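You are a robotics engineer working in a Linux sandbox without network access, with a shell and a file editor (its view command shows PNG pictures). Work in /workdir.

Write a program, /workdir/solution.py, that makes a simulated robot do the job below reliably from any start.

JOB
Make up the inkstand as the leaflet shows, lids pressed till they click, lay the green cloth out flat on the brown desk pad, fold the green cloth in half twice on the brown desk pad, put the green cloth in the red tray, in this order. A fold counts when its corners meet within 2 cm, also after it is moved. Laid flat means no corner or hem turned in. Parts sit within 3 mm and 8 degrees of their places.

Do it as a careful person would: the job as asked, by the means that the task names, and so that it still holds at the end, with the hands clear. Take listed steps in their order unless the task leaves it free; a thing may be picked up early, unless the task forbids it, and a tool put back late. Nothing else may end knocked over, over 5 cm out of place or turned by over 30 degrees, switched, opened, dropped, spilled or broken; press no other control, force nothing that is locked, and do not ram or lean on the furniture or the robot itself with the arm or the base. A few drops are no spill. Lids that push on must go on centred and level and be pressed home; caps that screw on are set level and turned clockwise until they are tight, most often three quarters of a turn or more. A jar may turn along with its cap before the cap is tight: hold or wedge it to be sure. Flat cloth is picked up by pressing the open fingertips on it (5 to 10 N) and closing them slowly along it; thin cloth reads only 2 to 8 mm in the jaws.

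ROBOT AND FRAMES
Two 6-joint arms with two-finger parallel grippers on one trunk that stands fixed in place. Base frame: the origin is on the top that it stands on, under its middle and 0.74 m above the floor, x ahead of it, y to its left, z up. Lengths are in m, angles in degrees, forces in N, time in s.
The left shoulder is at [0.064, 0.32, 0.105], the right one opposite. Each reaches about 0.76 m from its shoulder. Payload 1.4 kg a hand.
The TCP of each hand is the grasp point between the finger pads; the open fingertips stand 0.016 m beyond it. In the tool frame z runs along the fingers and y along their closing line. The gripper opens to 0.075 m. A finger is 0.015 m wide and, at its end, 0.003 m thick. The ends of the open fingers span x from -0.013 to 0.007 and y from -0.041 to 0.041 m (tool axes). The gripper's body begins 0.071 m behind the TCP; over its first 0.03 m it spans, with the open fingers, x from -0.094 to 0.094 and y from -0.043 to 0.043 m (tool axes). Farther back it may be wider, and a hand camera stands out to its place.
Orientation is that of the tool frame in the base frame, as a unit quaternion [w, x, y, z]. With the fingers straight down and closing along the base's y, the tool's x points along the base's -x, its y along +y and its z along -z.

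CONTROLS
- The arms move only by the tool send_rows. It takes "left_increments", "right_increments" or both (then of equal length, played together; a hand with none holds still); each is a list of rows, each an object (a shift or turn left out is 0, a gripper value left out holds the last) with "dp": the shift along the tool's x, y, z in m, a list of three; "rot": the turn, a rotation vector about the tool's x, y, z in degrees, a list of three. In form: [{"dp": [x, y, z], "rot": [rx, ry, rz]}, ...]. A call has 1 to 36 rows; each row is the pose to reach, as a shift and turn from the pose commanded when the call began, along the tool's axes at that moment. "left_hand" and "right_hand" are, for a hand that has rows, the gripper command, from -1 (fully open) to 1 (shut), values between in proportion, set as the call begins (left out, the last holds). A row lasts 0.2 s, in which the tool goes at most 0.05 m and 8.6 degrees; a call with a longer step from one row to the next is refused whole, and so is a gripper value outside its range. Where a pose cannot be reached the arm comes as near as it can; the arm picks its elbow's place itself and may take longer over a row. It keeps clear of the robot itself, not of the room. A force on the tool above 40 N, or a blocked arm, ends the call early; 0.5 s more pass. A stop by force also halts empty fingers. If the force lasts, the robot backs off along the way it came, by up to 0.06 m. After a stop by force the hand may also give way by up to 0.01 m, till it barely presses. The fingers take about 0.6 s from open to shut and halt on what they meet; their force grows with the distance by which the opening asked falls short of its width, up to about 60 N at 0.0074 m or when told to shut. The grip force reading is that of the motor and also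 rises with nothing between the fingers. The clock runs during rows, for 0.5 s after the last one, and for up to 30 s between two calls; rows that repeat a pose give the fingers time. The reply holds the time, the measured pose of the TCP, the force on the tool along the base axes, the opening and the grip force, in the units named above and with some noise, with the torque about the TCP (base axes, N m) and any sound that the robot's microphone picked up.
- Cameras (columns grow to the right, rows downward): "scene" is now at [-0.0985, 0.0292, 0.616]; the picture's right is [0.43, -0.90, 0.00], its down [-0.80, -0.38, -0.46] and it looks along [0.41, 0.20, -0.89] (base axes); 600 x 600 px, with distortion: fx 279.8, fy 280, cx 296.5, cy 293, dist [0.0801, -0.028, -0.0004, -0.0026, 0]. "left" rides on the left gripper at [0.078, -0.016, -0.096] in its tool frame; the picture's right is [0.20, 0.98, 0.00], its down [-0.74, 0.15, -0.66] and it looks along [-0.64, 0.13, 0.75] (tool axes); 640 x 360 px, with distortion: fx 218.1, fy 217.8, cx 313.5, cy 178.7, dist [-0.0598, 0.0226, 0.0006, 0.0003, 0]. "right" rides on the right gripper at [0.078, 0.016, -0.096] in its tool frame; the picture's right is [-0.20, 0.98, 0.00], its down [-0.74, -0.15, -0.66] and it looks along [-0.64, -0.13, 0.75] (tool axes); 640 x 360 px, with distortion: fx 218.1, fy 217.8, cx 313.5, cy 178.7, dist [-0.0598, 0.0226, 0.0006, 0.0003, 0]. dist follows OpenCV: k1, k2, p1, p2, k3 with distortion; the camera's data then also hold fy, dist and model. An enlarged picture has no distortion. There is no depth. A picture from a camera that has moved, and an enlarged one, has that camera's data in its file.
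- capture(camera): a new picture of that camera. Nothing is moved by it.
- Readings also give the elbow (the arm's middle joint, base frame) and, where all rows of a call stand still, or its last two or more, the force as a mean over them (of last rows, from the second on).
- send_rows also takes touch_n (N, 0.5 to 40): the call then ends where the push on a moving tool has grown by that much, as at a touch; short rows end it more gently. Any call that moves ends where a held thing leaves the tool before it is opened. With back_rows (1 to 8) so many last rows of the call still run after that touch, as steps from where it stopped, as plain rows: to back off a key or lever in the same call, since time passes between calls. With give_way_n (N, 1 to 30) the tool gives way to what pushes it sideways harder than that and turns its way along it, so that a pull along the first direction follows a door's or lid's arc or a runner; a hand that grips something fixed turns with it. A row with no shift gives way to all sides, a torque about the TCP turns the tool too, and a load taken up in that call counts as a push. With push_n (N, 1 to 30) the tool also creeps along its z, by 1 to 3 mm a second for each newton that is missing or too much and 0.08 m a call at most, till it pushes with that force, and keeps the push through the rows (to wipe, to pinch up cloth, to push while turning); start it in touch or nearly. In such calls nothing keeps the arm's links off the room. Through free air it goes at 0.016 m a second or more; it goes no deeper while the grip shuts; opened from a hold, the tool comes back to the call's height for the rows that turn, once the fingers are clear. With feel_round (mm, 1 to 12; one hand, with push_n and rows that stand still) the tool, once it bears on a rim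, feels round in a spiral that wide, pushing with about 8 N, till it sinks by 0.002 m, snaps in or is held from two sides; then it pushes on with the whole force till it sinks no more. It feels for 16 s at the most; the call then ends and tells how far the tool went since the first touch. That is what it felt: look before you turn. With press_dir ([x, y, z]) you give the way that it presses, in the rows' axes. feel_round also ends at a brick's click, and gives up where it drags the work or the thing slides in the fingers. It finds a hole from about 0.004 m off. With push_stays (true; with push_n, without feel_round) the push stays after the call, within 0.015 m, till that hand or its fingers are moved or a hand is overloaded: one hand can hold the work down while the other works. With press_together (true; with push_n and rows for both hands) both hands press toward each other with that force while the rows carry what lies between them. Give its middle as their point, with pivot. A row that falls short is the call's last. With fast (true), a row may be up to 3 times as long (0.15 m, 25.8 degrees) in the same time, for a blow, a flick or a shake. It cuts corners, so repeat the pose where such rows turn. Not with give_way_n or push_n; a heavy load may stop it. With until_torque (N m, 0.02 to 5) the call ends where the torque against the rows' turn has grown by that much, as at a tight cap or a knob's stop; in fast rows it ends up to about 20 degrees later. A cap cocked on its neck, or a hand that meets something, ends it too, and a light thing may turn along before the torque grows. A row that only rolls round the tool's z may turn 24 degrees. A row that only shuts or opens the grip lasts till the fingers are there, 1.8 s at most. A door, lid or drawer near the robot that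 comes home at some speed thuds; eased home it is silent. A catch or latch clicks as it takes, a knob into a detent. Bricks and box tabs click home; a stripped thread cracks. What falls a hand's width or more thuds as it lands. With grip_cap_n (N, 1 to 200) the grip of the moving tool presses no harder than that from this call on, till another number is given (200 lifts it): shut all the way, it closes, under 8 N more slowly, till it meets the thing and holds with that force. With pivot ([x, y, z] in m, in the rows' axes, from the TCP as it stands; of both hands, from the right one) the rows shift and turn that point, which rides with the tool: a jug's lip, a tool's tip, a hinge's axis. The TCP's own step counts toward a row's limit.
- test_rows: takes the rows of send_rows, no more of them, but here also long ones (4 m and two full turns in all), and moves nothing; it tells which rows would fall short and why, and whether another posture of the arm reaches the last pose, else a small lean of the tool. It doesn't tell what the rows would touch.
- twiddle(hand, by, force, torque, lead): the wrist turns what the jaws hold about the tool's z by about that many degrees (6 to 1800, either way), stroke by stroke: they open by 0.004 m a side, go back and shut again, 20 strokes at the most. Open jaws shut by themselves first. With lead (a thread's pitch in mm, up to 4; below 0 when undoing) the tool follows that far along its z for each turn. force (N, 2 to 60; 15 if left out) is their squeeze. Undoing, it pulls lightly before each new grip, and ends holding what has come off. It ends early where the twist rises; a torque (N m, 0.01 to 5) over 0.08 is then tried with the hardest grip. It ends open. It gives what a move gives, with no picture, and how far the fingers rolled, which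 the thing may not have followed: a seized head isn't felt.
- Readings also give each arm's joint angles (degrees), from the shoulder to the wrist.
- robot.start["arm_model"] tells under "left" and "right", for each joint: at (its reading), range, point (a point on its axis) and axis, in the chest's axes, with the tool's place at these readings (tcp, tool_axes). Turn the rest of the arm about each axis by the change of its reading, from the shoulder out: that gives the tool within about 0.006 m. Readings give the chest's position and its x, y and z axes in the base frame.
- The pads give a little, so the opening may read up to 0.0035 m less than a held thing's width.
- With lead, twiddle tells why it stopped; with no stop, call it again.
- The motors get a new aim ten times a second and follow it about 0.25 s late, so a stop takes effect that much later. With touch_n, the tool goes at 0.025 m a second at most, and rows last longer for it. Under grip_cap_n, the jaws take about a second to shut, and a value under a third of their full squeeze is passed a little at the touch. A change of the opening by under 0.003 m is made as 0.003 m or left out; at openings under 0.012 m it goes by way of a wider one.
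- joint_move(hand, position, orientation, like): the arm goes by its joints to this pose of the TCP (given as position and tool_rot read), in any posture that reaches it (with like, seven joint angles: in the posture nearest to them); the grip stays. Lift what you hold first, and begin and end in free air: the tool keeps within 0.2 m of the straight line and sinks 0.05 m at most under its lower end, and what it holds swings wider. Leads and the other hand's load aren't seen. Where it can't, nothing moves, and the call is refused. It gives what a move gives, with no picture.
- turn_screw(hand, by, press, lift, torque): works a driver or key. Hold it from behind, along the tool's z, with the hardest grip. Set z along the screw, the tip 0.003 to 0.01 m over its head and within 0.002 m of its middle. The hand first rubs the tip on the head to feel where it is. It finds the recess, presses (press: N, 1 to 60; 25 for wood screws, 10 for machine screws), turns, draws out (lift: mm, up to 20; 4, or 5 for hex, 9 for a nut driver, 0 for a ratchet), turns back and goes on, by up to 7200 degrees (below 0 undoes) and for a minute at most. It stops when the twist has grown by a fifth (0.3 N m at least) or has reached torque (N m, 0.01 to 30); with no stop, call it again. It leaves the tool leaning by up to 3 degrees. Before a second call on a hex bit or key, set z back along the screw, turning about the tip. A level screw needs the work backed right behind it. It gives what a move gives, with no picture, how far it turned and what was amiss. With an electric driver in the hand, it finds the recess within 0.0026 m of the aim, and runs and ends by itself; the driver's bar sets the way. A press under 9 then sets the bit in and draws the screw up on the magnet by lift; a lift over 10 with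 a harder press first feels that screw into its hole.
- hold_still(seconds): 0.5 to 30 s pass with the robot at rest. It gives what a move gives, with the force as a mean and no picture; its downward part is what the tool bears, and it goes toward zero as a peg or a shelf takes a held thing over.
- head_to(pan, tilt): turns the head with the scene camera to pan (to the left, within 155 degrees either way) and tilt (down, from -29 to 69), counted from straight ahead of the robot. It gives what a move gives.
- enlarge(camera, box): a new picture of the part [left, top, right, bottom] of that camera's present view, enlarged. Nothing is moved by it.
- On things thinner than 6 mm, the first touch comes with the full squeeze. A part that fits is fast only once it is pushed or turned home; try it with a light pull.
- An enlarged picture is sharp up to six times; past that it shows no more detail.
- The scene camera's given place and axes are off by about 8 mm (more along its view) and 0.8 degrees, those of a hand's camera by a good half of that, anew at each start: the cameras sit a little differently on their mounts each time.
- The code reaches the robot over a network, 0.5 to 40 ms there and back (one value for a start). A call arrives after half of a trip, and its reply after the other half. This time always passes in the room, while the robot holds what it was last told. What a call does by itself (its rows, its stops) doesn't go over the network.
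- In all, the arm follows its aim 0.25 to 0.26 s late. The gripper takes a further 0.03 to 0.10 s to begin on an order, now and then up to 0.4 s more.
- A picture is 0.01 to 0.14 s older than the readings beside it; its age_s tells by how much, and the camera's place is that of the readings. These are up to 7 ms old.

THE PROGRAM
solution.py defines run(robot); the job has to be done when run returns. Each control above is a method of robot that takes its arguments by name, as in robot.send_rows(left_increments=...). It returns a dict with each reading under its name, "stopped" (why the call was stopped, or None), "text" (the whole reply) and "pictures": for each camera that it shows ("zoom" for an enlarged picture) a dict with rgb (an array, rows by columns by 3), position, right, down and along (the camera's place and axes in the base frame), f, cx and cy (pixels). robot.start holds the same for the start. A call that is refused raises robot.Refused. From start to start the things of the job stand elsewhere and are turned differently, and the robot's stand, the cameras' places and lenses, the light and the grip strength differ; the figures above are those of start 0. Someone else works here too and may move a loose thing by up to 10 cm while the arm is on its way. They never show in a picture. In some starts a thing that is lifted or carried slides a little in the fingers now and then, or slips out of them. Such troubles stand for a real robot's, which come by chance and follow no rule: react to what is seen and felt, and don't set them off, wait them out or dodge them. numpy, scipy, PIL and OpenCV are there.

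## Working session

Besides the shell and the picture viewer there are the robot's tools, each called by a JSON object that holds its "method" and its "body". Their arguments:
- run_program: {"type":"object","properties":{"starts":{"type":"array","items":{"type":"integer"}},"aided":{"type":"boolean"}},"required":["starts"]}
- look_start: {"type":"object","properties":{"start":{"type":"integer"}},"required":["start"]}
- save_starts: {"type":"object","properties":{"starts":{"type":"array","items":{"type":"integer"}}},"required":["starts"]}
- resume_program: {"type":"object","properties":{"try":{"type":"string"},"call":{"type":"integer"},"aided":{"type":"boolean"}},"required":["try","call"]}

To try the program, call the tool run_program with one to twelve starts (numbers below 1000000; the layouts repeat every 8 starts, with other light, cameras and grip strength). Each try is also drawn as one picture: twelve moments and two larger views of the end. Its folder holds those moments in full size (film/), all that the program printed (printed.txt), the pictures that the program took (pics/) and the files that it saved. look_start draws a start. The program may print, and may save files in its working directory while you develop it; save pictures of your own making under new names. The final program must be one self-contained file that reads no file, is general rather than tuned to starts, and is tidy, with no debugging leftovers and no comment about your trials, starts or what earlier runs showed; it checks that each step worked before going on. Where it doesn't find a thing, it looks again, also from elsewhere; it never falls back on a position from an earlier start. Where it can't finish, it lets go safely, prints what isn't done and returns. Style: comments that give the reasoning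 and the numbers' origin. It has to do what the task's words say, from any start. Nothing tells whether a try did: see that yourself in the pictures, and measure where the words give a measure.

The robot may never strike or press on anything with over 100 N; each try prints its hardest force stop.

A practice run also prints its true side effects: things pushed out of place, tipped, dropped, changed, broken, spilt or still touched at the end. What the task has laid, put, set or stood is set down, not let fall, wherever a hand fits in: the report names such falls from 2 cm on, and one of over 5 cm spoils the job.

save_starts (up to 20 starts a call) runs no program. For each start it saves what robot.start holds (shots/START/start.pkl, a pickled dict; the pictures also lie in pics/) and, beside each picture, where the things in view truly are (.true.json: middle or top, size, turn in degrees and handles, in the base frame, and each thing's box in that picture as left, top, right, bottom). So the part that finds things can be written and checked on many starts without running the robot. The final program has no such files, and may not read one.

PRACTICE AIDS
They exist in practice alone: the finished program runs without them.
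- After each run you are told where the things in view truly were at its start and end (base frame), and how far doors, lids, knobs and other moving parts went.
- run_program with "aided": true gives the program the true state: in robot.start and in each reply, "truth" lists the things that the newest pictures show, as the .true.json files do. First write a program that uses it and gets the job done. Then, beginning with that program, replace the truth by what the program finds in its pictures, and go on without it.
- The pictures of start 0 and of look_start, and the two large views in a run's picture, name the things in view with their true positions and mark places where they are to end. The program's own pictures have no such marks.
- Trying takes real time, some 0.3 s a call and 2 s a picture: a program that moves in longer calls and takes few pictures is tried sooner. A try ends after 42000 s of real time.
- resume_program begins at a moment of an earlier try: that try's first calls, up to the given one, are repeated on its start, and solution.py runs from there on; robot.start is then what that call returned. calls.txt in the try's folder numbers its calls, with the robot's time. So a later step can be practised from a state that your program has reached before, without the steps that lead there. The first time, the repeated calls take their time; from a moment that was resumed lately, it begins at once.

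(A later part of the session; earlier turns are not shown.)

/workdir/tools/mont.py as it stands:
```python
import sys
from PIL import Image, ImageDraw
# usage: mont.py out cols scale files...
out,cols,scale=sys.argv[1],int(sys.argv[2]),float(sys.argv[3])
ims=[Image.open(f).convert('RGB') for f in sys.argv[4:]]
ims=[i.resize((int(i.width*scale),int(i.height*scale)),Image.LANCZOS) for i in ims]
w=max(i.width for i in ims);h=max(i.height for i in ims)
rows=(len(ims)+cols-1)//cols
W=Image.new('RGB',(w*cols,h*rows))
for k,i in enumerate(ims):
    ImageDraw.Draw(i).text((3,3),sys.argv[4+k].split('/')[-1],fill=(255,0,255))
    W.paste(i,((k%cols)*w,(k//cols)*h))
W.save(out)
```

```bash
cd /workdir && cat src/a_geo.py src/dbg.py src/exp.py tools/lib.py tools/b.sh tools/g.sh tools/d.sh
```

```text
import copy
import functools

import cv2
import numpy as np
from scipy import ndimage
from scipy.spatial.distance import cdist
from scipy.spatial.transform import Rotation


class Trouble(Exception):
    """A step has not gone as it should."""


# ---------------------------------------------------------------- geometry

UP = np.array([0.0, 0.0, 1.0])


def rot(axis, degrees):
    c, s = np.cos(np.radians(degrees)), np.sin(np.radians(degrees))
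    if axis == 'x':
        return np.array([[1, 0, 0], [0, c, -s], [0, s, c]])
    if axis == 'y':
        return np.array([[c, 0, s], [0, 1, 0], [-s, 0, c]])
    return np.array([[c, -s, 0], [s, c, 0], [0, 0, 1]])


def turn(vector):
    return Rotation.from_rotvec(np.array(vector, float), degrees=True).as_matrix()


def turn_of(R):
    return Rotation.from_matrix(R).as_rotvec(degrees=True)


def wrap(angle, period=360.0):
    return (angle + period / 2) % period - period / 2


def length(v):
    return np.linalg.norm(v, axis=-1)


def unit(v):
    return v / np.maximum(length(v), 1e-12)[..., None]


def heading(v):
    return float(np.degrees(np.arctan2(v[1], v[0])))


def toward(degrees):
    return np.array([np.cos(np.radians(degrees)), np.sin(np.radians(degrees))])


def at(xy, z):
    """Points of the desk's plane, raised to the height z."""
    xy = np.asarray(xy, float)[..., :2]
    return np.concatenate([xy, np.broadcast_to(z, xy.shape[:-1])[..., None]], -1)


def down(yaw, pitch=0.0, roll=0.0):
    """Fingers down, the hand's camera facing the heading yaw; pitch swings the tips that way."""
    return rot('z', yaw) @ rot('y', -pitch) @ rot('x', roll) @ np.diag([-1.0, 1.0, -1.0])


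def pose_of(where):
    """The pose (p, R) of a place, which is (x, y, yaw) and may go on with z and tilts about x and y."""
    x, y, yaw, z, *tilts = np.r_[where, 0, 0, 0][:6]
    return np.array([x, y, z]), turn([*tilts, 0]) @ rot('z', yaw)


def placed(points, where):
    """Points given in a thing's own axes, for the thing standing at this place."""
    p, R = pose_of(where)
    return np.asarray(points, float) @ R.T + p


# -------------------------------------------------------------- kinematics

# Link sizes and ranges as robot.start['arm_model'] gives them; its third joint does not move.
FOOT = {'left': np.array([0.06, 0.30, 0.105]), 'right': np.array([0.06, -0.30, 0.105])}
SHOULDER_OUT, UPPER_ARM, FOREARM, WRIST = 0.02, 0.264, np.array([0.245, 0.0, 0.06]), 0.074
TCP_FROM_WRIST = np.array([0.044, 0.0, 0.1663])
RANGES = np.array([[-148, 173], [-88, 118], [2, 175], [-88, 88], [2, 178], [-118, 118]], float)
ELBOW_STRAIGHT = np.degrees(np.arctan2(FOREARM[2], FOREARM[0]))
MIRROR = {'left': -1.0, 'right': 1.0}


def forward(side, q):
    """Pose (p, R) of the TCP at the joint angles q."""
    m = MIRROR[side]
    R = rot('z', m * q[0])
    p = FOOT[side] + R[:, 0] * SHOULDER_OUT
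    for angle, link in ((q[1], [0, 0, UPPER_ARM]), (q[2] - 90, FOREARM), (q[3], [WRIST, 0, 0])):
        R = R @ rot('y', angle)
        p = p + R @ link
    R = R @ rot('z', m * (90 - q[4])) @ rot('x', m * q[5]) @ rot('y', 90)
    return p + R @ TCP_FROM_WRIST, R


def inverse(side, p, R):
    """Joint angles (elbow up) for a pose of the TCP; too far out, the arm is just stretched."""
    m = MIRROR[side]
    wrist = p - R @ TCP_FROM_WRIST - FOOT[side]
    azimuth = heading(wrist)
    R = rot('z', -azimuth) @ R
    swing = np.degrees(np.arcsin(np.clip(R[1, 2], -1, 1)))
    pitch = wrap(heading([R[0, 2], -R[2, 2]]) - 90) + 90
    out = length(wrist[:2]) - SHOULDER_OUT - WRIST * np.cos(np.radians(pitch))
    up = wrist[2] + WRIST * np.sin(np.radians(pitch))
    span, fore = np.hypot(out, up), length(FOREARM)
    bend = np.arccos(np.clip((span ** 2 - UPPER_ARM ** 2 - fore ** 2) / (2 * UPPER_ARM * fore), -1, 1))
    lift = np.arccos(np.clip((span ** 2 + UPPER_ARM ** 2 - fore ** 2) / (2 * UPPER_ARM * span), -1, 1))
    shoulder, elbow = np.degrees(np.arctan2(out, up) - lift), np.degrees(bend) + ELBOW_STRAIGHT
    roll = heading(((rot('y', pitch) @ rot('z', swing)).T @ R[:, 1])[1:])
    return np.array([m * azimuth, shoulder, elbow, pitch - shoulder - elbow + 90, 90 - m * swing, m * roll])


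def chain(a, b, n):
    """A row of n balls (x, y, z, radius) from the ball a to the ball b."""
    return np.add(a, np.outer(np.arange(n) / max(n - 1, 1), np.subtract(b, a)))


def gap(balls, others):
    """The least distance between two sets of balls."""
    return (cdist(balls[:, :3], others[:, :3]) - balls[:, 3:] - others[:, 3]).min() if len(others) else 1.0


def carried(balls, pose):
    """Balls that are given in the tool's axes, for the tool in this pose."""
    return np.c_[balls[:, :3] @ pose[1].T + pose[0], balls[:, 3]]


@functools.lru_cache(None)
def hand_balls(side, opening):
    """Balls that fill the gripper and its camera, laid over their pictures from the head."""
    camera_y, jaw = MIRROR[side] * 0.016, opening / 2
    balls = [chain([0.078, camera_y, -0.096, 0.020], [0.078, camera_y, -0.096, 0.020], 1),
             chain([0.055, camera_y, -0.108, 0.010], [0.0, 0.0, -0.135, 0.010], 4),
             chain([-0.044, 0, -0.115, 0.036], [-0.044, 0, -0.175, 0.042], 3)]
    for s in (-1, 1):
        balls += [chain([-0.005, s * 0.028, -0.086, 0.017], [-0.080, s * 0.028, -0.086, 0.017], 5),
                  chain([0.001, s * (jaw + 0.003), 0.004, 0.005], [-0.004, s * (jaw + 0.014), -0.055, 0.014], 6),
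                  chain([-0.012, s * (jaw + 0.003), -0.016, 0.004], [-0.045, s * (jaw + 0.008), -0.062, 0.010], 4)]
    return np.concatenate(balls)


def link_balls(side, p, R):
    """Balls that fill an arm: first its foot and upper arm, then its forearm and wrist.

    They are as wide as the room that the robot keeps clear of itself, as test_rows tells it.
    """
    q, (x, y, _) = inverse(side, p, R), FOOT[side]
    plane = rot('z', MIRROR[side] * q[0])
    shoulder = FOOT[side] + plane[:, 0] * SHOULDER_OUT
    elbow = shoulder + plane @ rot('y', q[1]) @ [0, 0, UPPER_ARM]
    wrist = elbow + plane @ rot('y', q[1] + q[2] - 90) @ FOREARM
    return (np.r_[chain([x, y - 0.075, 0.03, 0.043], [x, y + 0.075, 0.03, 0.043], 7),
                  chain([x, y, 0.02, 0.06], [x, y, 0.08, 0.064], 3), chain([*shoulder, 0.046], [*elbow, 0.040], 9)],
            np.r_[chain([*elbow, 0.062], [*wrist, 0.056], 8),
                  chain([*wrist, 0.056], [*(p - R @ TCP_FROM_WRIST), 0.056], 3)])


# ----------------------------------------------------------- least squares

def jacobian(function, x, steps):
    base = function(x)
    return base, np.stack([(function(x + step) - base) / step.sum() for step in np.diag(steps)], -1)


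def descend(misfit, x):
    """The nearest least-squares minimum of a function of some angles (degrees)."""
    for _ in range(25):
        r, J = jacobian(misfit, x, np.full(len(x), 0.2))
        step = -np.linalg.lstsq(J, r, rcond=None)[0]
        step *= min(1, 15 / max(length(step), 1e-9))
        step = min((step * share for share in (1, 0.4, 0.15, 0.05, 0)), key=lambda step: length(misfit(x + step)))
        x = x + step
        if length(step) < 0.1:
            break
    return x


class Estimate:
    """Named groups of unknowns with priors, fitted to all observations by robust Gauss-Newton."""

    def __init__(self):
        self.slots, self.terms = {}, []
        self.x, self.prior, self.sd, self.cov = np.zeros(0), np.zeros(0), np.zeros(0), np.zeros((0, 0))

    def add(self, name, value, sd):
        old, sd = len(self.x), np.asarray(sd, float)
        value = np.broadcast_to(value, sd.shape)
        self.slots[name] = np.arange(old, old + len(sd))
        self.x, self.prior, self.sd = np.r_[self.x, value], np.r_[self.prior, value], np.r_[self.sd, sd]
        cov = np.diag(self.sd ** 2)
        cov[:old, :old] = self.cov
        self.cov = cov

    def __getitem__(self, name):
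        return self.x[self.slots[name]]

    def index(self, names):
        return np.concatenate([self.slots[name] for name in names])

    def belief(self, names):
        i = self.index(names)
        return self.x[i], self.cov[np.ix_(i, i)]

    def observe(self, names, residual):
        """Take in one more observation; residual gives its misfit in standard deviations."""
        self.terms.append((self.index(names), residual))
        for _ in range(12):
            H, g = np.diag(self.sd ** -2), (self.x - self.prior) * self.sd ** -2
            for i, term in self.terms:
                r, J = jacobian(term, self.x[i], self.sd[i] * 1e-3)
                weight = 1 / (1 + (r / max(1.5, 2 * np.median(np.abs(r)))) ** 2)
                H[np.ix_(i, i)] += J.T @ (J * weight[:, None])
                g[i] += J.T @ (r * weight)
            self.cov = np.linalg.inv(H)
            step = self.cov @ g
            self.x = self.x - step
            if np.abs(step / self.sd).max() < 0.01:
                break


# ---- development only
import time, pickle, os, sys
from PIL import Image
np.set_printoptions(precision=4, suppress=True, linewidth=220, legacy='1.25')
_n = [0]; _log = open('log.txt', 'a'); _T0 = time.time(); _calls = [0]; _t = [0.0]; TRUTH = {}
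def LOG(*a):
    print('[%d %.0fs]' % (_calls[0], _t[0]), *a, file=_log, flush=True)
def SAVE(name, im):
    _n[0] += 1
    Image.fromarray(np.clip(im, 0, 255).astype(np.uint8)).save('d%03d_%s.jpg' % (_n[0], name.split(' ')[0]), quality=88)
    return _n[0]
def DRAW(v, Es, sc=1):
    im = cv2.resize(np.clip(v.rgb if hasattr(v, 'rgb') else v, 0, 255).astype(np.uint8), None, fx=sc, fy=sc, interpolation=cv2.INTER_CUBIC)
    for E, col in zip(Es, [(0, 255, 0), (255, 0, 255), (0, 255, 255), (0, 0, 255)] * 9):
        for q in np.asarray(E).reshape(-1, 2):
            cv2.circle(im, tuple(int(round(t)) for t in np.clip((q + 0.5) * sc - 0.5, -9, 9999)), 1, col, -1)
    return im
def DEBUG_FIT(name, fit):
    uv = fit.outline(fit.x)[:, 0]
    im = DRAW(fit.view, [uv[fit.found], uv[~fit.found]])
    im[cv2.Canny((fit.hidden * 255).astype(np.uint8), 50, 100) > 0] = (0, 0, 255)
    k = SAVE(name, im)
    LOG('fit', k, name, 'n', fit.count, 'share %.2f surprise %.1f rms %.2f' % (fit.share, fit.surprise, fit.misfit(fit.x).std() if fit.count else 0))
class Spy:
    def __init__(s, robot):
        s._r = robot; s.start = robot.start; s.Refused = robot.Refused; s.note(robot.start)
    def note(s, r):
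        T = r.get('truth') or []
        if isinstance(T, dict): T = T.get('things', [])
        for n in set(t['name'] for t in T): TRUTH[n] = [t for t in T if t['name'] == n]
    def __getattr__(s, k):
        def f(**kw):
            r = getattr(s._r, k)(**kw); _calls[0] += 1; _t[0] = r.get('t', _t[0]); s.note(r)
            if k not in ('capture', 'enlarge'):
                extra = [l for l in r['text'].split('\n') if not l.startswith(('left_', 'right_', 'chest', 'head', 't:', 'left joints allow', 'right joints allow', 'stops so far'))]
                if extra: LOG('   >>', k, extra)
            return r
        return f
def CLOTH(tag=''):
    for t in TRUTH.get('green cloth', []):
        LOG('CLOTH', tag, t.get('own_corners'), t.get('lies_open'), t.get('top_z'), {k: t[k] for k in t if k not in ('name', 'centre', 'corners', 'top_z', 'own_corners', 'lies_open', 'box')})
def MARK(rig, tag, **extra):
    m = rig.model
    pickle.dump(dict(model=(m.slots, m.x, m.prior, m.sd, m.cov), arms=[(a.aim, a.opening, a.mount, a.lens.__dict__) for a in (rig.left, rig.right)], head=rig.head.__dict__, start=rig.robot.start, calls=_calls[0], extra=extra, state=[{k: getattr(a, k) for k in ('yaw', 'tilt', 'inner') if hasattr(a, k)} for a in (rig.left, rig.right)], more={k: v for k, v in rig.__dict__.items() if k not in ('robot', 'model', 'left', 'right', 'head')}), open('mark_%s.pkl' % tag, 'wb'))
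    LOG('MARK', tag)
def RESUME(robot, path, call=0):
    d = pickle.load(open(path, 'rb')); robot = Spy(robot); robot.start = d['start']; rig = Rig(robot); m = rig.model
    m.slots, m.x, m.prior, m.sd, m.cov = d['model']; rig.head.__dict__ = d['head']; _calls[0] = call or d['calls']
    r = robot.hold_still(seconds=0.5)
    for a, s in zip((rig.left, rig.right), d['arms']):
        a.aim, a.opening, a.mount, a.lens.__dict__ = s; a.take_readings(r)
    for a, s in zip((rig.left, rig.right), d.get('state', ())): a.__dict__.update(s)
    rig.__dict__.update(d.get('more', {}))
    return rig, d['extra']
PADBOX = at(np.array([[0, 0], [0.45, 0], [0.45, 0.42], [0.1, 0.42]]), 0.0)
def SHOT(rig, tag, z=0.0):
    v = rig.look(np.r_[PADBOX, at(np.array([[0.25, 0.15]]), z)]); SAVE(tag, v.rgb); CLOTH(tag); return v
def CORNERS():
    return np.array(TRUTH['green cloth'][0]['own_corners'])
def TEST(arm, poses):
    rows = [{'dp': (arm.aim[1].T @ (p - arm.aim[0])).tolist(), 'rot': turn_of(arm.aim[1].T @ R).tolist()} for p, R in map(arm.as_read, poses)]
    return arm.rig.robot._r.test_rows(**{arm.side + '_increments': rows})['text']
def PATCH(rig, tag, marks=(), z=0.002):
    P = Patch(rig, z); SHOWP(P, tag, marks); return P
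def SHOWP(P, tag, marks=()):
    im = CLOTH_PLAN.picture(P.view, 0.002)[0]
    pts = [CLOTH_PLAN.pixel(P.rim[::3]), CLOTH_PLAN.pixel(CORNERS()) if TRUTH else []]
    im = DRAW(im * (170 / np.percentile(im[..., 0], 70)), pts)
    for q in pts[1]: cv2.circle(im, tuple(int(t) for t in q), 4, (255, 0, 255), 1)
    for m in marks: cv2.circle(im, tuple(int(t) for t in CLOTH_PLAN.pixel(np.asarray(m))), 6, (0, 255, 255), 2)
    k = SAVE(tag, im[::-1, ::-1][30:480, 70:620]); CLOTH('%d %s area %.2f' % (k, tag, P.area / CLOTH_SIDE ** 2))
    pickle.dump((P.rim, P.view.__dict__, CORNERS() if TRUTH else None), open('patch%03d.pkl' % k, 'wb')) if 0 else None
HB = np.array([[0.38, 0.38, 0], [0.38, -0.05, 0.32], [0.38, 0.38, 0.32], [0.38, -0.05, 0.]])
def SEE(rig, tag, B=None):
    v = rig.look(HB if B is None else B); CLOTH(tag); SAVE(tag, DRAW(v, [[], v.project(CORNERS())] if TRUTH else [])[80:520]); return v
def NEAR(rig, tag, p, r=0.05):
    v = rig.look(np.asarray(p) + r * unit(AROUND), 0); SAVE(tag, cv2.resize(v.rgb, (300, 300), interpolation=cv2.INTER_AREA) * 1.2); return v
def HAND(arm, tag):
    v = arm.look(TIPS + 0.04 * unit(AROUND), 0); SAVE(tag, cv2.resize(v.rgb[:, 140:500], (300, 300), interpolation=cv2.INTER_AREA) * 1.2); return v
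TN = {'inkwell': 'inkwell', 'lid': 'inkwell lid', 'socket': 'pen socket', 'shaker': 'sand shaker', 'pen': 'desk pen'}
def ERR(part, where):
    c = placed([0, 0, part.height / 2], where); ts = TRUTH.get(TN[part.kind])
    if not ts: return ''
    t = min(ts, key=lambda t: length(t['centre'] - c))
    return 'err %s tilt %s' % (((c - t['centre']) * 1000).round(1), t.get('tilt')) + (' yaw %.1f' % wrap(where[2] - t['yaw'], 90) if part.kind == 'inkwell' else '')
def TRUE(part, seat=False):
    ts = TRUTH.get(TN[part.kind])
    if not ts: return ''
    if not seat: return [(t['centre'], t.get('tilt')) for t in ts]
    b = TRUTH['inkstand base'][0]
    cs = [placed([k * part.slot, 0, part.home + part.height / 2], [*b['centre'][:2], b['yaw']]) for k in (1, -1)]
    t, c = min(((t, cs[0]) for t in ts), key=lambda u: length(u[0]['centre'] - u[1]))
    return 'off %s tilt %s' % (((t['centre'] - c) * 1000).round(), t.get('tilt'))
def SPREAD(tag):
    c = CORNERS(); LOG('SPREAD', tag, '%.0f' % (1000 * cdist(c, c).max()), ((c - c.mean(0)) * 1000).round().astype(int).tolist(), c.mean(0).round(3), TRUTH['green cloth'][0].get('top_z'))
def run(robot):
    import traceback
    try: main(robot)
    except Exception as e: LOG('FAILED', repr(e), [(f.name, f.lineno) for f in traceback.extract_tb(e.__traceback__)][1:])
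def main(robot):
    rig = Rig(Spy(robot)); L, R = rig.left, rig.right
    calibrate(rig); rig.brink = find_brink(rig); find_tray(rig); rig.obstacles['parts tray'] = beside_pad(rig, 0.04); LOG('pad', rig.model['pad'], rig.brink); MARK(rig, 'cal')
    spread_out(rig); MARK(rig, 'flat')
    patch = fold(rig, CLOTH_SIDE, lane(rig)); MARK(rig, 'fold1')
    turn_strip(rig, patch)
    fold(rig, HALF, lane(rig) - 0.05); SPREAD('fold2'); MARK(rig, 'fold2')
    stow(rig, lane(rig) - 0.05); SPREAD('end')
import glob, os, pickle, json, sys
os.makedirs('/tmp/w', exist_ok=True); os.chdir('/tmp/w')
for f in sorted(glob.glob('/workdir/src/[a-y]_*.py')) + ['/workdir/src/dbg.py']:
    exec(compile(open(f).read(), f, 'exec'))
def loadpic(path):
    d = json.load(open(path[:-4] + '.json')); d['rgb'] = np.array(Image.open(path).convert('RGB')); return d
class Fake:
    Refused = Exception
    def __init__(s, start): s.start = start
def offline(mark):
    d = pickle.load(open('/workdir/runs/' + mark, 'rb')); rig = Rig(Fake(d['start'])); m = rig.model
    m.slots, m.x, m.prior, m.sd, m.cov = d['model']; rig.head.__dict__ = d['head']
    for a, s in zip((rig.left, rig.right), d['arms']):
        a.aim, a.opening, a.mount, a.lens.__dict__ = s; a.read = a.aim
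    return rig, d['extra']
def show(ims, cols, name='m'):
    h = max(i.shape[0] for i in ims); w = max(i.shape[1] for i in ims); rows = -(-len(ims) // cols)
    W = np.zeros((h * rows, w * cols, 3), np.uint8)
    for k, i in enumerate(ims):
        i = np.clip(i, 0, 255); i = np.dstack([i] * 3) if i.ndim == 2 else i
        W[k // cols * h:k // cols * h + i.shape[0], k % cols * w:k % cols * w + i.shape[1]] = i
    Image.fromarray(W).save('/workdir/pics/%s.png' % name)
#!/bin/bash
cd /workdir/src; cat [a-y]_*.py dbg.py ${1:-exp.py} > ../solution.py; python3 -m py_compile ../solution.py
#!/bin/bash
# logs of the last run: g.sh [tail] [exclude]
n=$(ls -d /workdir/runs/* | sort | tail -1 | xargs basename | cut -c1-3)
for d in /workdir/runs/${3:-$n}_*; do echo == $(basename $d); grep -vE "fit [0-9]|MARK|${2:-xxxx}" $d/log.txt | cut -c1-${W:-200} | tail -${1:-40}; done
#!/bin/bash
# montage of the debug pictures of a run: d.sh cols scale [pattern] [run]
d=${4:-$(ls -d /workdir/runs/* | sort | tail -1)}
[ -d $d ] || d=/workdir/runs/$d
rm -f /workdir/pics/m.png; ls $d/d*.jpg >/dev/null 2>&1 && python3 /workdir/tools/mont.py /workdir/pics/m.png $1 $2 $(ls $d/d*.jpg | grep -E "${3:-.}")
echo $d
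```

```bash
cd /workdir && cat src/b_see.py | head -120
```

```text
# ---------------------------------------------------------------- pictures

class View:
    """A picture with its camera; the columns of R are the picture's right, down and along."""

    def __init__(self, picture):
        self.rgb = np.asarray(picture['rgb'], np.float32)
        self.size = np.array(self.rgb.shape[1::-1])
        u, _, v = np.linalg.svd(np.array([picture['right'], picture['down'], picture['along']], float).T)
        self.p, self.R = np.array(picture['position'], float), u @ v
        self.f = np.array([picture['f'], picture.get('fy', picture['f'])], float)
        self.c = np.array([picture['cx'], picture['cy']], float) - 0.5  # count from pixel centres
        self.dist = np.array(picture.get('dist', np.zeros(5)), float)
        self.lens = np.zeros(3)  # errors of the given lens data: scale, and centre in radians

    def moved(self, p, R, lens=None):
        view = copy.copy(self)
        view.p, view.R, view.lens = p, R, self.lens if lens is None else lens
        return view

    def pixels(self, D):
        """Pixels of points that are given in the camera's own axes."""
        xy = D[..., :2] / np.maximum(D[..., 2:], 0.005) * (1 + self.lens[0]) + self.lens[1:]
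        if self.dist.any():
            k1, k2, p1, p2, _ = self.dist
            x, y = xy[..., 0], xy[..., 1]
            r2 = np.minimum(x * x + y * y, 3.5)  # the polynomial holds only within the picture
            s = 1 + k1 * r2 + k2 * r2 * r2
            xy = np.stack([x * s + 2 * p1 * x * y + p2 * (r2 + 2 * x * x),
                           y * s + p1 * (r2 + 2 * y * y) + 2 * p2 * x * y], -1)
        return xy * self.f + self.c

    def project(self, points):
        return self.pixels((np.asarray(points, float) - self.p) @ self.R)

    def rays(self, uv):
        uv = np.asarray(uv, float)
        D = at((uv - self.c) / self.f, 1.0)
        for _ in range(8 if self.dist.any() else 2):
            D[..., :2] += (uv - self.pixels(D)) / self.f
        return unit(D) @ self.R.T

    def on_level(self, uv, z):
        """Where the rays through these pixels come down to the height z."""
        d = self.rays(uv)
        return self.p + d * ((z - self.p[2]) / np.minimum(d[..., 2], -1e-3))[..., None]

    def inside(self, uv, border=3):
        return ((uv > border) & (uv < self.size - 1 - border)).all(-1)


def sample(image, uv):
    """Bilinear lookup of an image at an array of pixels."""
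    flat = np.clip(np.asarray(uv, np.float32).reshape(-1, 2), -1e4, 1e4)
    table = np.pad(flat, ((0, -len(flat) % 1024), (0, 0))).reshape(-1, 1024, 2)
    out = cv2.remap(image, table, None, cv2.INTER_LINEAR, borderMode=cv2.BORDER_REPLICATE)
    return out.reshape((-1,) + image.shape[2:])[:len(flat)].reshape(np.shape(uv)[:-1] + image.shape[2:])


def blur(image, sigma):
    return cv2.GaussianBlur(np.asarray(image, np.float32), (0, 0), sigma)


def hues(view, sigma=1.2):
    """Logarithms of red and blue over green, which shade and exposure leave nearly alone."""
    logs = np.log(blur(view.rgb, sigma) + 3)
    return np.ascontiguousarray(logs[..., [0, 2]] - logs[..., 1:2])


def commonest(values, width):
    """The middle of the densest cluster among some points."""
    values = values[::1 + len(values) // 800]
    near = cdist(values, values) < width
    return values[near[near.sum(1).argmax()]].mean(0)


def grown(mask, pixels):
    return cv2.distanceTransform((~mask).astype(np.uint8), cv2.DIST_L2, 5) <= pixels


def opened(mask, pixels):
    """A mask without its parts that are thinner than twice this many pixels."""
    return grown(~grown(~mask, pixels), pixels)


def largest(mask, weight):
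    labels, count = ndimage.label(mask)
    return labels == 1 + np.argmax(np.bincount(labels.ravel(), weight.ravel())[1:]) if count else mask


def silhouette(view, points):
    """The pixels that the convex hull of these points covers."""
    mask, uv = np.zeros(view.rgb.shape[:2], np.uint8), view.project(points).reshape(-1, 2)
    cv2.fillConvexPoly(mask, cv2.convexHull(np.round(np.clip(uv, -9999, 9999)).astype(np.int32)), 1)
    return mask > 0


class Plan:
    """A grid over the desk; the first index runs along x, the second along y."""

    def __init__(self, low, high, cell):
        self.low, self.cell = np.array(low, float), cell
        self.xy = np.stack(np.meshgrid(*(np.arange(a, b, cell) for a, b in zip(low, high)), indexing='ij'), -1)

    def picture(self, view, z):
        """The level z as the view shows it, seen from straight above, and which cells are in view."""
        uv = view.project(at(self.xy, z))
        return sample(view.rgb, uv), view.inside(uv)

    def pixel(self, xy):
        return ((np.asarray(xy)[..., :2] - self.low) / self.cell)[..., ::-1]

    def place(self, pixel):
        return np.asarray(pixel, float)[..., ::-1] * self.cell + self.low


# An outline is an array (n, 2, 3) of edge elements: a point and one a hair further along the edge.
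# Seen from above, the surface that the outline belongs to lies on its left.

def segment(a, b, n):
```

```bash
cd /workdir && ls runs | tail -12; ls runs/066_start0 runs/066_start6 | head -120; W=220 tools/g.sh 45 xxxx 066 | head -120
```

```text
061_start0
062_start0
063_start0
064_start0
065_start0
065_start2
065_start5
065_start6
066_start0
066_start2
066_start5
066_start6
runs/066_start0:
calls.txt
d001_pad.jpg
d002_learn.jpg
d003_learn.jpg
d004_learn.jpg
d005_learn.jpg
d006_learn.jpg
d007_learn.jpg
d008_learn.jpg
d009_learn.jpg
d010_learn.jpg
d011_learn.jpg
d012_learn.jpg
d013_learn.jpg
d014_p.jpg
d015_p.jpg
d016_p.jpg
d017_on.jpg
d018_pinched.jpg
d019_p.jpg
film
film.png
log.txt
mark_cal.pkl
mark_spread52.pkl
mark_spread59.pkl
mark_spread66.pkl
mark_spread90.pkl
pics
printed.txt
solution.py

runs/066_start6:
calls.txt
d001_pad.jpg
d002_learn.jpg
d003_learn.jpg
d004_learn.jpg
d005_learn.jpg
d006_learn.jpg
d007_learn.jpg
d008_learn.jpg
d009_learn.jpg
d010_learn.jpg
d011_learn.jpg
d012_learn.jpg
d013_learn.jpg
d014_p.jpg
d015_on.jpg
d016_pinched.jpg
d017_on.jpg
d018_pinched.jpg
d019_taut.jpg
d020_p.jpg
d021_p.jpg
d022_p.jpg
film
film.png
log.txt
mark_cal.pkl
mark_spread102.pkl
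mark_spread110.pkl
mark_spread52.pkl
mark_spread94.pkl
pics
printed.txt
solution.py
== 066_start0
[8 8s] tray [ 0.228 -0.136 -1.   ] 0.8447810411453247 [0.235, -0.137, 0.011]
[50 62s] tray [ 0.232 -0.136 -1.   ] 0.8467879891395569 [0.235, -0.137, 0.011]
[50 62s] pad [ 0.2018  0.214  -0.4354] 0.4482620409250207
[52 62s] CLOTH 14 p area 0.17 [[0.276, 0.157, 0.006], [0.256, 0.236, 0.001], [0.128, 0.3, 0.001], [0.152, 0.144, 0.001]] 0.18 0.092 {}
[52 62s] oblong off [-173. -145. -169. -222.] blunt [16.  5. 15. 13.] ragged 16 skew 8.8 [0.1968 0.2255]
[52 62s] option [0.1382 0.1509] [0.2789 0.1654] 0.04000000000000001 0.09 9.671176982037256
[52 62s] option [0.2789 0.1654] [0.1531 0.2869] 0.0 0.36 20.598146229279333
[52 62s] option [0.1531 0.2869] [0.1382 0.1509] 0.04000000000000001 0.0 7.9876564635061875
[52 62s] stance right [0.1553 0.1711] cost 0.00 yaw 140 pitch 0
[54 69s]    >> send_rows ['right hand out of reach, approached as far as the arm can: row 4 (row 4: the arm would meet the other arm; short by 0.015 m and 4.0 degrees)']
[54 69s] TROUBLE a pose was out of reach
[59 76s] CLOTH 15 p area 0.17 [[0.276, 0.157, 0.006], [0.256, 0.236, 0.001], [0.131, 0.302, 0.001], [0.152, 0.144, 0.001]] 0.18 0.081 {}
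[59 76s] oblong off [-172. -148. -175. -211.] blunt [19.  4. 12. 20.] ragged 20 skew 9.1 [0.1975 0.2246]
[59 76s] option [0.1354 0.1526] [0.2823 0.161 ] 0.04000000000000001 0.09 8.84570465319937
[59 76s] option [0.2823 0.161 ] [0.1523 0.2859] 0.0 0.36 20.113660920571093
[59 76s] option [0.1523 0.2859] [0.1354 0.1526] 0.04000000000000001 0.010000000000000002 8.420562784734175
[59 76s] stance right [0.1541 0.1714] cost 0.01 yaw 135 pitch 6
[61 83s]    >> send_rows ['right hand out of reach, approached as far as the arm can: row 4 (row 4: the arm would meet the other arm; short by 0.008 m and 2.0 degrees)']
[61 83s] TROUBLE a pose was out of reach
[66 90s] CLOTH 16 p area 0.18 [[0.276, 0.156, 0.006], [0.256, 0.236, 0.001], [0.131, 0.303, 0.001], [0.152, 0.142, 0.001]] 0.19 0.075 {}
[66 90s] oblong off [-171. -146. -170. -214.] blunt [18.  4. 16. 12.] ragged 15 skew 10.6 [0.1952 0.2245]
[66 90s] option [0.1365 0.1506] [0.279 0.166] 0.04000000000000001 0.09 9.940479678890885
[66 90s] option [0.279 0.166] [0.1241 0.2642] 0.0 0.16000000000000003 15.720789843779759
[66 90s] option [0.1241 0.2642] [0.1365 0.1506] 3.1819698606677185 0.0 10.129160672204607
[66 90s] stance right [0.2579 0.182 ] cost 0.09 yaw 53 pitch 18
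[78 107s] pinched 0.0027
[79 110s] stance left [0.1546 0.1699] cost 0.04 yaw -43 pitch -12
[82 116s]    >> send_rows ["left hand out of reach, approached as far as the arm can: row 3 (row 3: the arm would meet the robot's body; short by 0.0 m and 0.0 degrees)"]
[82 116s] TROUBLE a pose was out of reach
[90 134s] CLOTH 19 p area 0.27 [[0.247, 0.16, 0.002], [0.304, 0.153, 0.001], [0.122, 0.301, 0.001], [0.136, 0.119, 0.009]] 0.25 0.064 {}
[90 134s] oblong off [-132. -145. -197. -115.] blunt [10.  4.  1. 10.] ragged 22 skew 6.0 [0.2166 0.2078]
[90 134s] option [0.1419 0.1238] [0.2179 0.1231] 0.0 0.0 10.901909480096286
[90 134s] option [0.2179 0.1231] [0.3044 0.1527] 0.0 0.09 13.508604938236644
[90 134s] option [0.3044 0.1527] [0.3107 0.2259] 0.0 0.25 50.689886766019725
[90 134s] option [0.3107 0.2259] [0.1239 0.2973] 0.0 0.36 14.605870938418658
[90 134s] option [0.1239 0.2973] [0.1419 0.1238] 4.7948801917256265 0.0 10.145395185408347
[90 134s] TROUBLE the hands cannot get at the cloth
[92 137s] FAILED Trouble('the cloth does not come to lie flat') [('main', 2096), ('spread_out', 1944)]
== 066_start2
[8 8s] tray [  0.276  -0.116 -21.   ] 0.8436532020568848 [0.275, -0.128, 0.011]
[50 64s] tray [  0.276  -0.124 -21.   ] 0.8422762155532837 [0.275, -0.128, 0.011]
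[50 64s] pad [0.2027 0.2193 0.1557] 0.4492228114080228
[52 64s] CLOTH 14 p area 0.18 [[0.276, 0.157, 0.006], [0.256, 0.236, 0.001], [0.128, 0.3, 0.001], [0.152, 0.144, 0.001]] 0.18 0.092 {}
[52 64s] oblong off [-166. -157. -217. -178.] blunt [ 1.  4.  3. 10.] ragged 19 skew 9.3 [0.2039 0.2234]
[52 64s] option [0.1388 0.1562] [0.2847 0.1654] 0.010000000000000002 0.09 8.713933128199411
[52 64s] option [0.2847 0.1654] [0.1319 0.3002] 0.0 0.36 15.832394321503543
[52 64s] option [0.1319 0.3002] [0.1388 0.1562] 3.681617498055375 0.010000000000000002 7.788716275912988
[52 64s] TROUBLE the hands cannot get at the cloth
[56 67s] CLOTH 15 p area 0.17 [[0.276, 0.157, 0.006], [0.256, 0.236, 0.001], [0.128, 0.3, 0.001], [0.152, 0.144, 0.001]] 0.18 0.092 {}
[56 67s] oblong off [-167. -156. -213. -182.] blunt [ 1.  3.  3. 11.] ragged 18 skew 9.4 [0.2033 0.2244]
[56 67s] option [0.1393 0.1558] [0.2849 0.1668] 0.010000000000000002 0.09 8.7623024753736
[56 67s] option [0.2849 0.1668] [0.132  0.3003] 0.0 0.36 15.785067043200499
[56 67s] option [0.132  0.3003] [0.1393 0.1558] 3.6704756661337212 0.010000000000000002 7.746334016420489
[56 67s] TROUBLE the hands cannot get at the cloth
[60 70s] CLOTH 16 p area 0.17 [[0.276, 0.157, 0.006], [0.256, 0.236, 0.001], [0.128, 0.3, 0.001], [0.152, 0.144, 0.001]] 0.18 0.092 {}
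[60 70s] oblong off [-167. -156. -215. -181.] blunt [ 0.  4.  3. 11.] ragged 18 skew 9.3 [0.2037 0.2239]
[60 70s] option [0.1383 0.1567] [0.2844 0.166 ] 0.017119148921141962 0.09 8.777384086704577
[60 70s] option [0.2844 0.166 ] [0.1315 0.2999] 0.0 0.36 15.711807463902591
[60 70s] option [0.1315 0.2999] [0.1383 0.1567] 3.782888938699987 0.010000000000000002 7.746348248075616
[60 70s] TROUBLE the hands cannot get at the cloth
[64 73s] CLOTH 17 p area 0.17 [[0.276, 0.157, 0.006], [0.256, 0.236, 0.001], [0.128, 0.3, 0.001], [0.152, 0.144, 0.001]] 0.18 0.092 {}
[64 73s] oblong off [-166. -156. -213. -182.] blunt [ 0.  4.  3. 12.] ragged 17 skew 8.7 [0.2034 0.2244]
[64 73s] option [0.137  0.1573] [0.2848 0.1677] 0.04000000000000001 0.09 8.944332855334684
[64 73s] option [0.2848 0.1677] [0.1314 0.299 ] 0.0 0.25 15.459289563153622
[64 73s] option [0.1314 0.299 ] [0.137  0.1573] 3.7560602671987056 0.010000000000000002 7.6842760923734055
[64 73s] TROUBLE the hands cannot get at the cloth
[66 76s] FAILED Trouble('the cloth does not come to lie flat') [('main', 2096), ('spread_out', 1944)]
== 066_start5
[8 7s] tray [ 0.268 -0.144 -7.   ] 0.8397276401519775 [0.273, -0.152, 0.011]
[50 63s] tray [ 0.272 -0.148 -7.   ] 0.8249015212059021 [0.273, -0.152, 0.011]
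[50 63s] pad [ 0.1993  0.2188 -0.0404] 0.4457847644593966
[52 63s] CLOTH 14 p area 0.17 [[0.276, 0.157, 0.006], [0.256, 0.236, 0.001], [0.128, 0.3, 0.001], [0.152, 0.144, 0.001]] 0.18 0.092 {}
[52 63s] oblong off [-172. -146. -170. -220.] blunt [17.  5. 14. 14.] ragged 17 skew 8.5 [0.1937 0.2302]
[52 63s] option [0.135 0.156] [0.2756 0.17  ] 0.04000000000000001 0.09 9.777045409627345
[52 63s] option [0.2756 0.17  ] [0.156  0.2926] 0.0 0.36 21.52017089227758
[52 63s] option [0.156  0.2926] [0.135 0.156] 0.0 0.010000000000000002 8.26089915165964
[52 63s] stance right [0.1526 0.1759] cost 0.01 yaw 139 pitch 6
[54 70s]    >> send_rows ['right hand out of reach, approached as far as the arm can: row 4 (row 4: the arm would meet the other arm; short by 0.008 m and 2.0 degrees)']
[54 70s] TROUBLE a pose was out of reach
[59 78s] CLOTH 15 p area 0.18 [[0.276, 0.157, 0.006], [0.256, 0.236, 0.001], [0.127, 0.302, 0.001], [0.151, 0.142, 0.001]] 0.19 0.078 {}
[59 78s] oblong off [-162. -153. -193. -195.] blunt [ 1.  4.  8. 19.] ragged 17 skew 10.3 [0.1954 0.2275]
[59 78s] option [0.1355 0.1537] [0.2763 0.171 ] 0.010000000000000002 0.09 9.995345441478273
[59 78s] option [0.2763 0.171 ] [0.126  0.3013] 0.0 0.48999999999999994 15.549389187807378
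[59 78s] option [0.126  0.3013] [0.1355 0.1537] 4.422509012003673 0.010000000000000002 9.020061590598996
[59 78s] TROUBLE the hands cannot get at the cloth
[63 80s] CLOTH 16 p area 0.18 [[0.276, 0.157, 0.006], [0.256, 0.236, 0.001], [0.127, 0.302, 0.001], [0.151, 0.142, 0.001]] 0.19 0.078 {}
[63 80s] oblong off [-164. -154. -192. -195.] blunt [ 1.  4.  8. 19.] ragged 17 skew 10.1 [0.1955 0.2278]
[63 80s] option [0.1333 0.1557] [0.2761 0.1707] 0.04000000000000001 0.09 10.019942812238725
[63 80s] option [0.2761 0.1707] [0.1253 0.2998] 0.0 0.48999999999999994 15.758432484918114
[63 80s] option [0.1253 0.2998] [0.1333 0.1557] 4.6386467157402 0.010000000000000002 9.560222681082294
[63 80s] TROUBLE the hands cannot get at the cloth
[67 83s] CLOTH 17 p area 0.18 [[0.276, 0.157, 0.006], [0.256, 0.236, 0.001], [0.127, 0.302, 0.001], [0.151, 0.142, 0.001]] 0.19 0.078 {}
[67 83s] oblong off [-163. -153. -193. -195.] blunt [ 0.  4.  8. 19.] ragged 17 skew 10.1 [0.1955 0.2276]
[67 83s] option [0.1353 0.1539] [0.2762 0.171 ] 0.010000000000000002 0.09 9.9678826568005
[67 83s] option [0.2762 0.171 ] [0.1257 0.3003] 0.0 0.48999999999999994 15.560215733354827
[67 83s] option [0.1257 0.3003] [0.1353 0.1539] 4.5156411217312185 0.010000000000000002 9.146521342772283
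[67 83s] TROUBLE the hands cannot get at the cloth
[69 86s] FAILED Trouble('the cloth does not come to lie flat') [('main', 2096), ('spread_out', 1944)]
== 066_start6
[79 104s]    tauten 0.170 -0.3
[80 106s]    tauten 0.185 1.2
[81 107s]    tauten 0.200 -1.1
[82 108s]    tauten 0.215 2.4
[83 109s]    tauten 0.230 4.0
[84 110s]    tauten 0.245 3.6
[85 112s]    tauten 0.260 6.4
[86 112s] CLOTH taut [[0.404, 0.11, 0.182], [0.39, 0.341, 0.223], [0.324, 0.253, 0.27], [0.403, 0.074, 0.313]] 0.21 0.372 {}
[94 133s] CLOTH 20 p area 0.43 [[0.326, 0.106, 0.001], [0.277, 0.307, 0.001], [0.105, 0.255, 0.001], [0.179, 0.067, 0.001]] 0.42 0.049 {}
[94 133s] oblong off [ -73. -153.  -33. -136.] blunt [23.  1.  1. 30.] ragged 42 skew -13.8 [0.2304 0.2218]
[94 133s] option [0.1748 0.0685] [0.3217 0.1081] 0.0 0.04000000000000001 11.858747465327301
[94 133s] option [0.3217 0.1081] [0.2955 0.3588] 0.0 45.783777036906535 89.0075794019531
[94 133s] option [0.2955 0.3588] [0.2106 0.3648] 0.0 17.94996325478407 28.50711083052592
[94 133s] option [0.2106 0.3648] [0.1024 0.2562] 0.04000000000000001 0.16000000000000003 6.882518401859221
[94 133s] option [0.1024 0.2562] [0.1748 0.0685] 8.707153825550598 0.0 14.516610876138573
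[94 133s] stance right [0.1289 0.2545] cost 0.16 yaw 86 pitch 24
[96 140s]    >> send_rows ['right hand out of reach, approached as far as the arm can: row 5 (row 5: the arm would meet the other arm; short by 0.011 m and 7.0 degrees)', 'the left upper arm leant on something, up to 16 
[96 140s] TROUBLE a pose was out of reach
[97 141s]    >> send_rows ['the left upper arm leant on something, up to 16 N']
[98 146s]    >> send_rows ['the left upper arm leant on something, up to 16 N']
```

```bash
cd /workdir && python3 tools/mont.py pics/m.png 3 0.9 runs/066_start0/d014_p.jpg runs/066_start2/d014_p.jpg runs/066_start0/d019_p.jpg runs/066_start6/d019_taut.jpg runs/066_start6/d020_p.jpg runs/066_start0/d017_on.jpg
```

```text
(no output)
```

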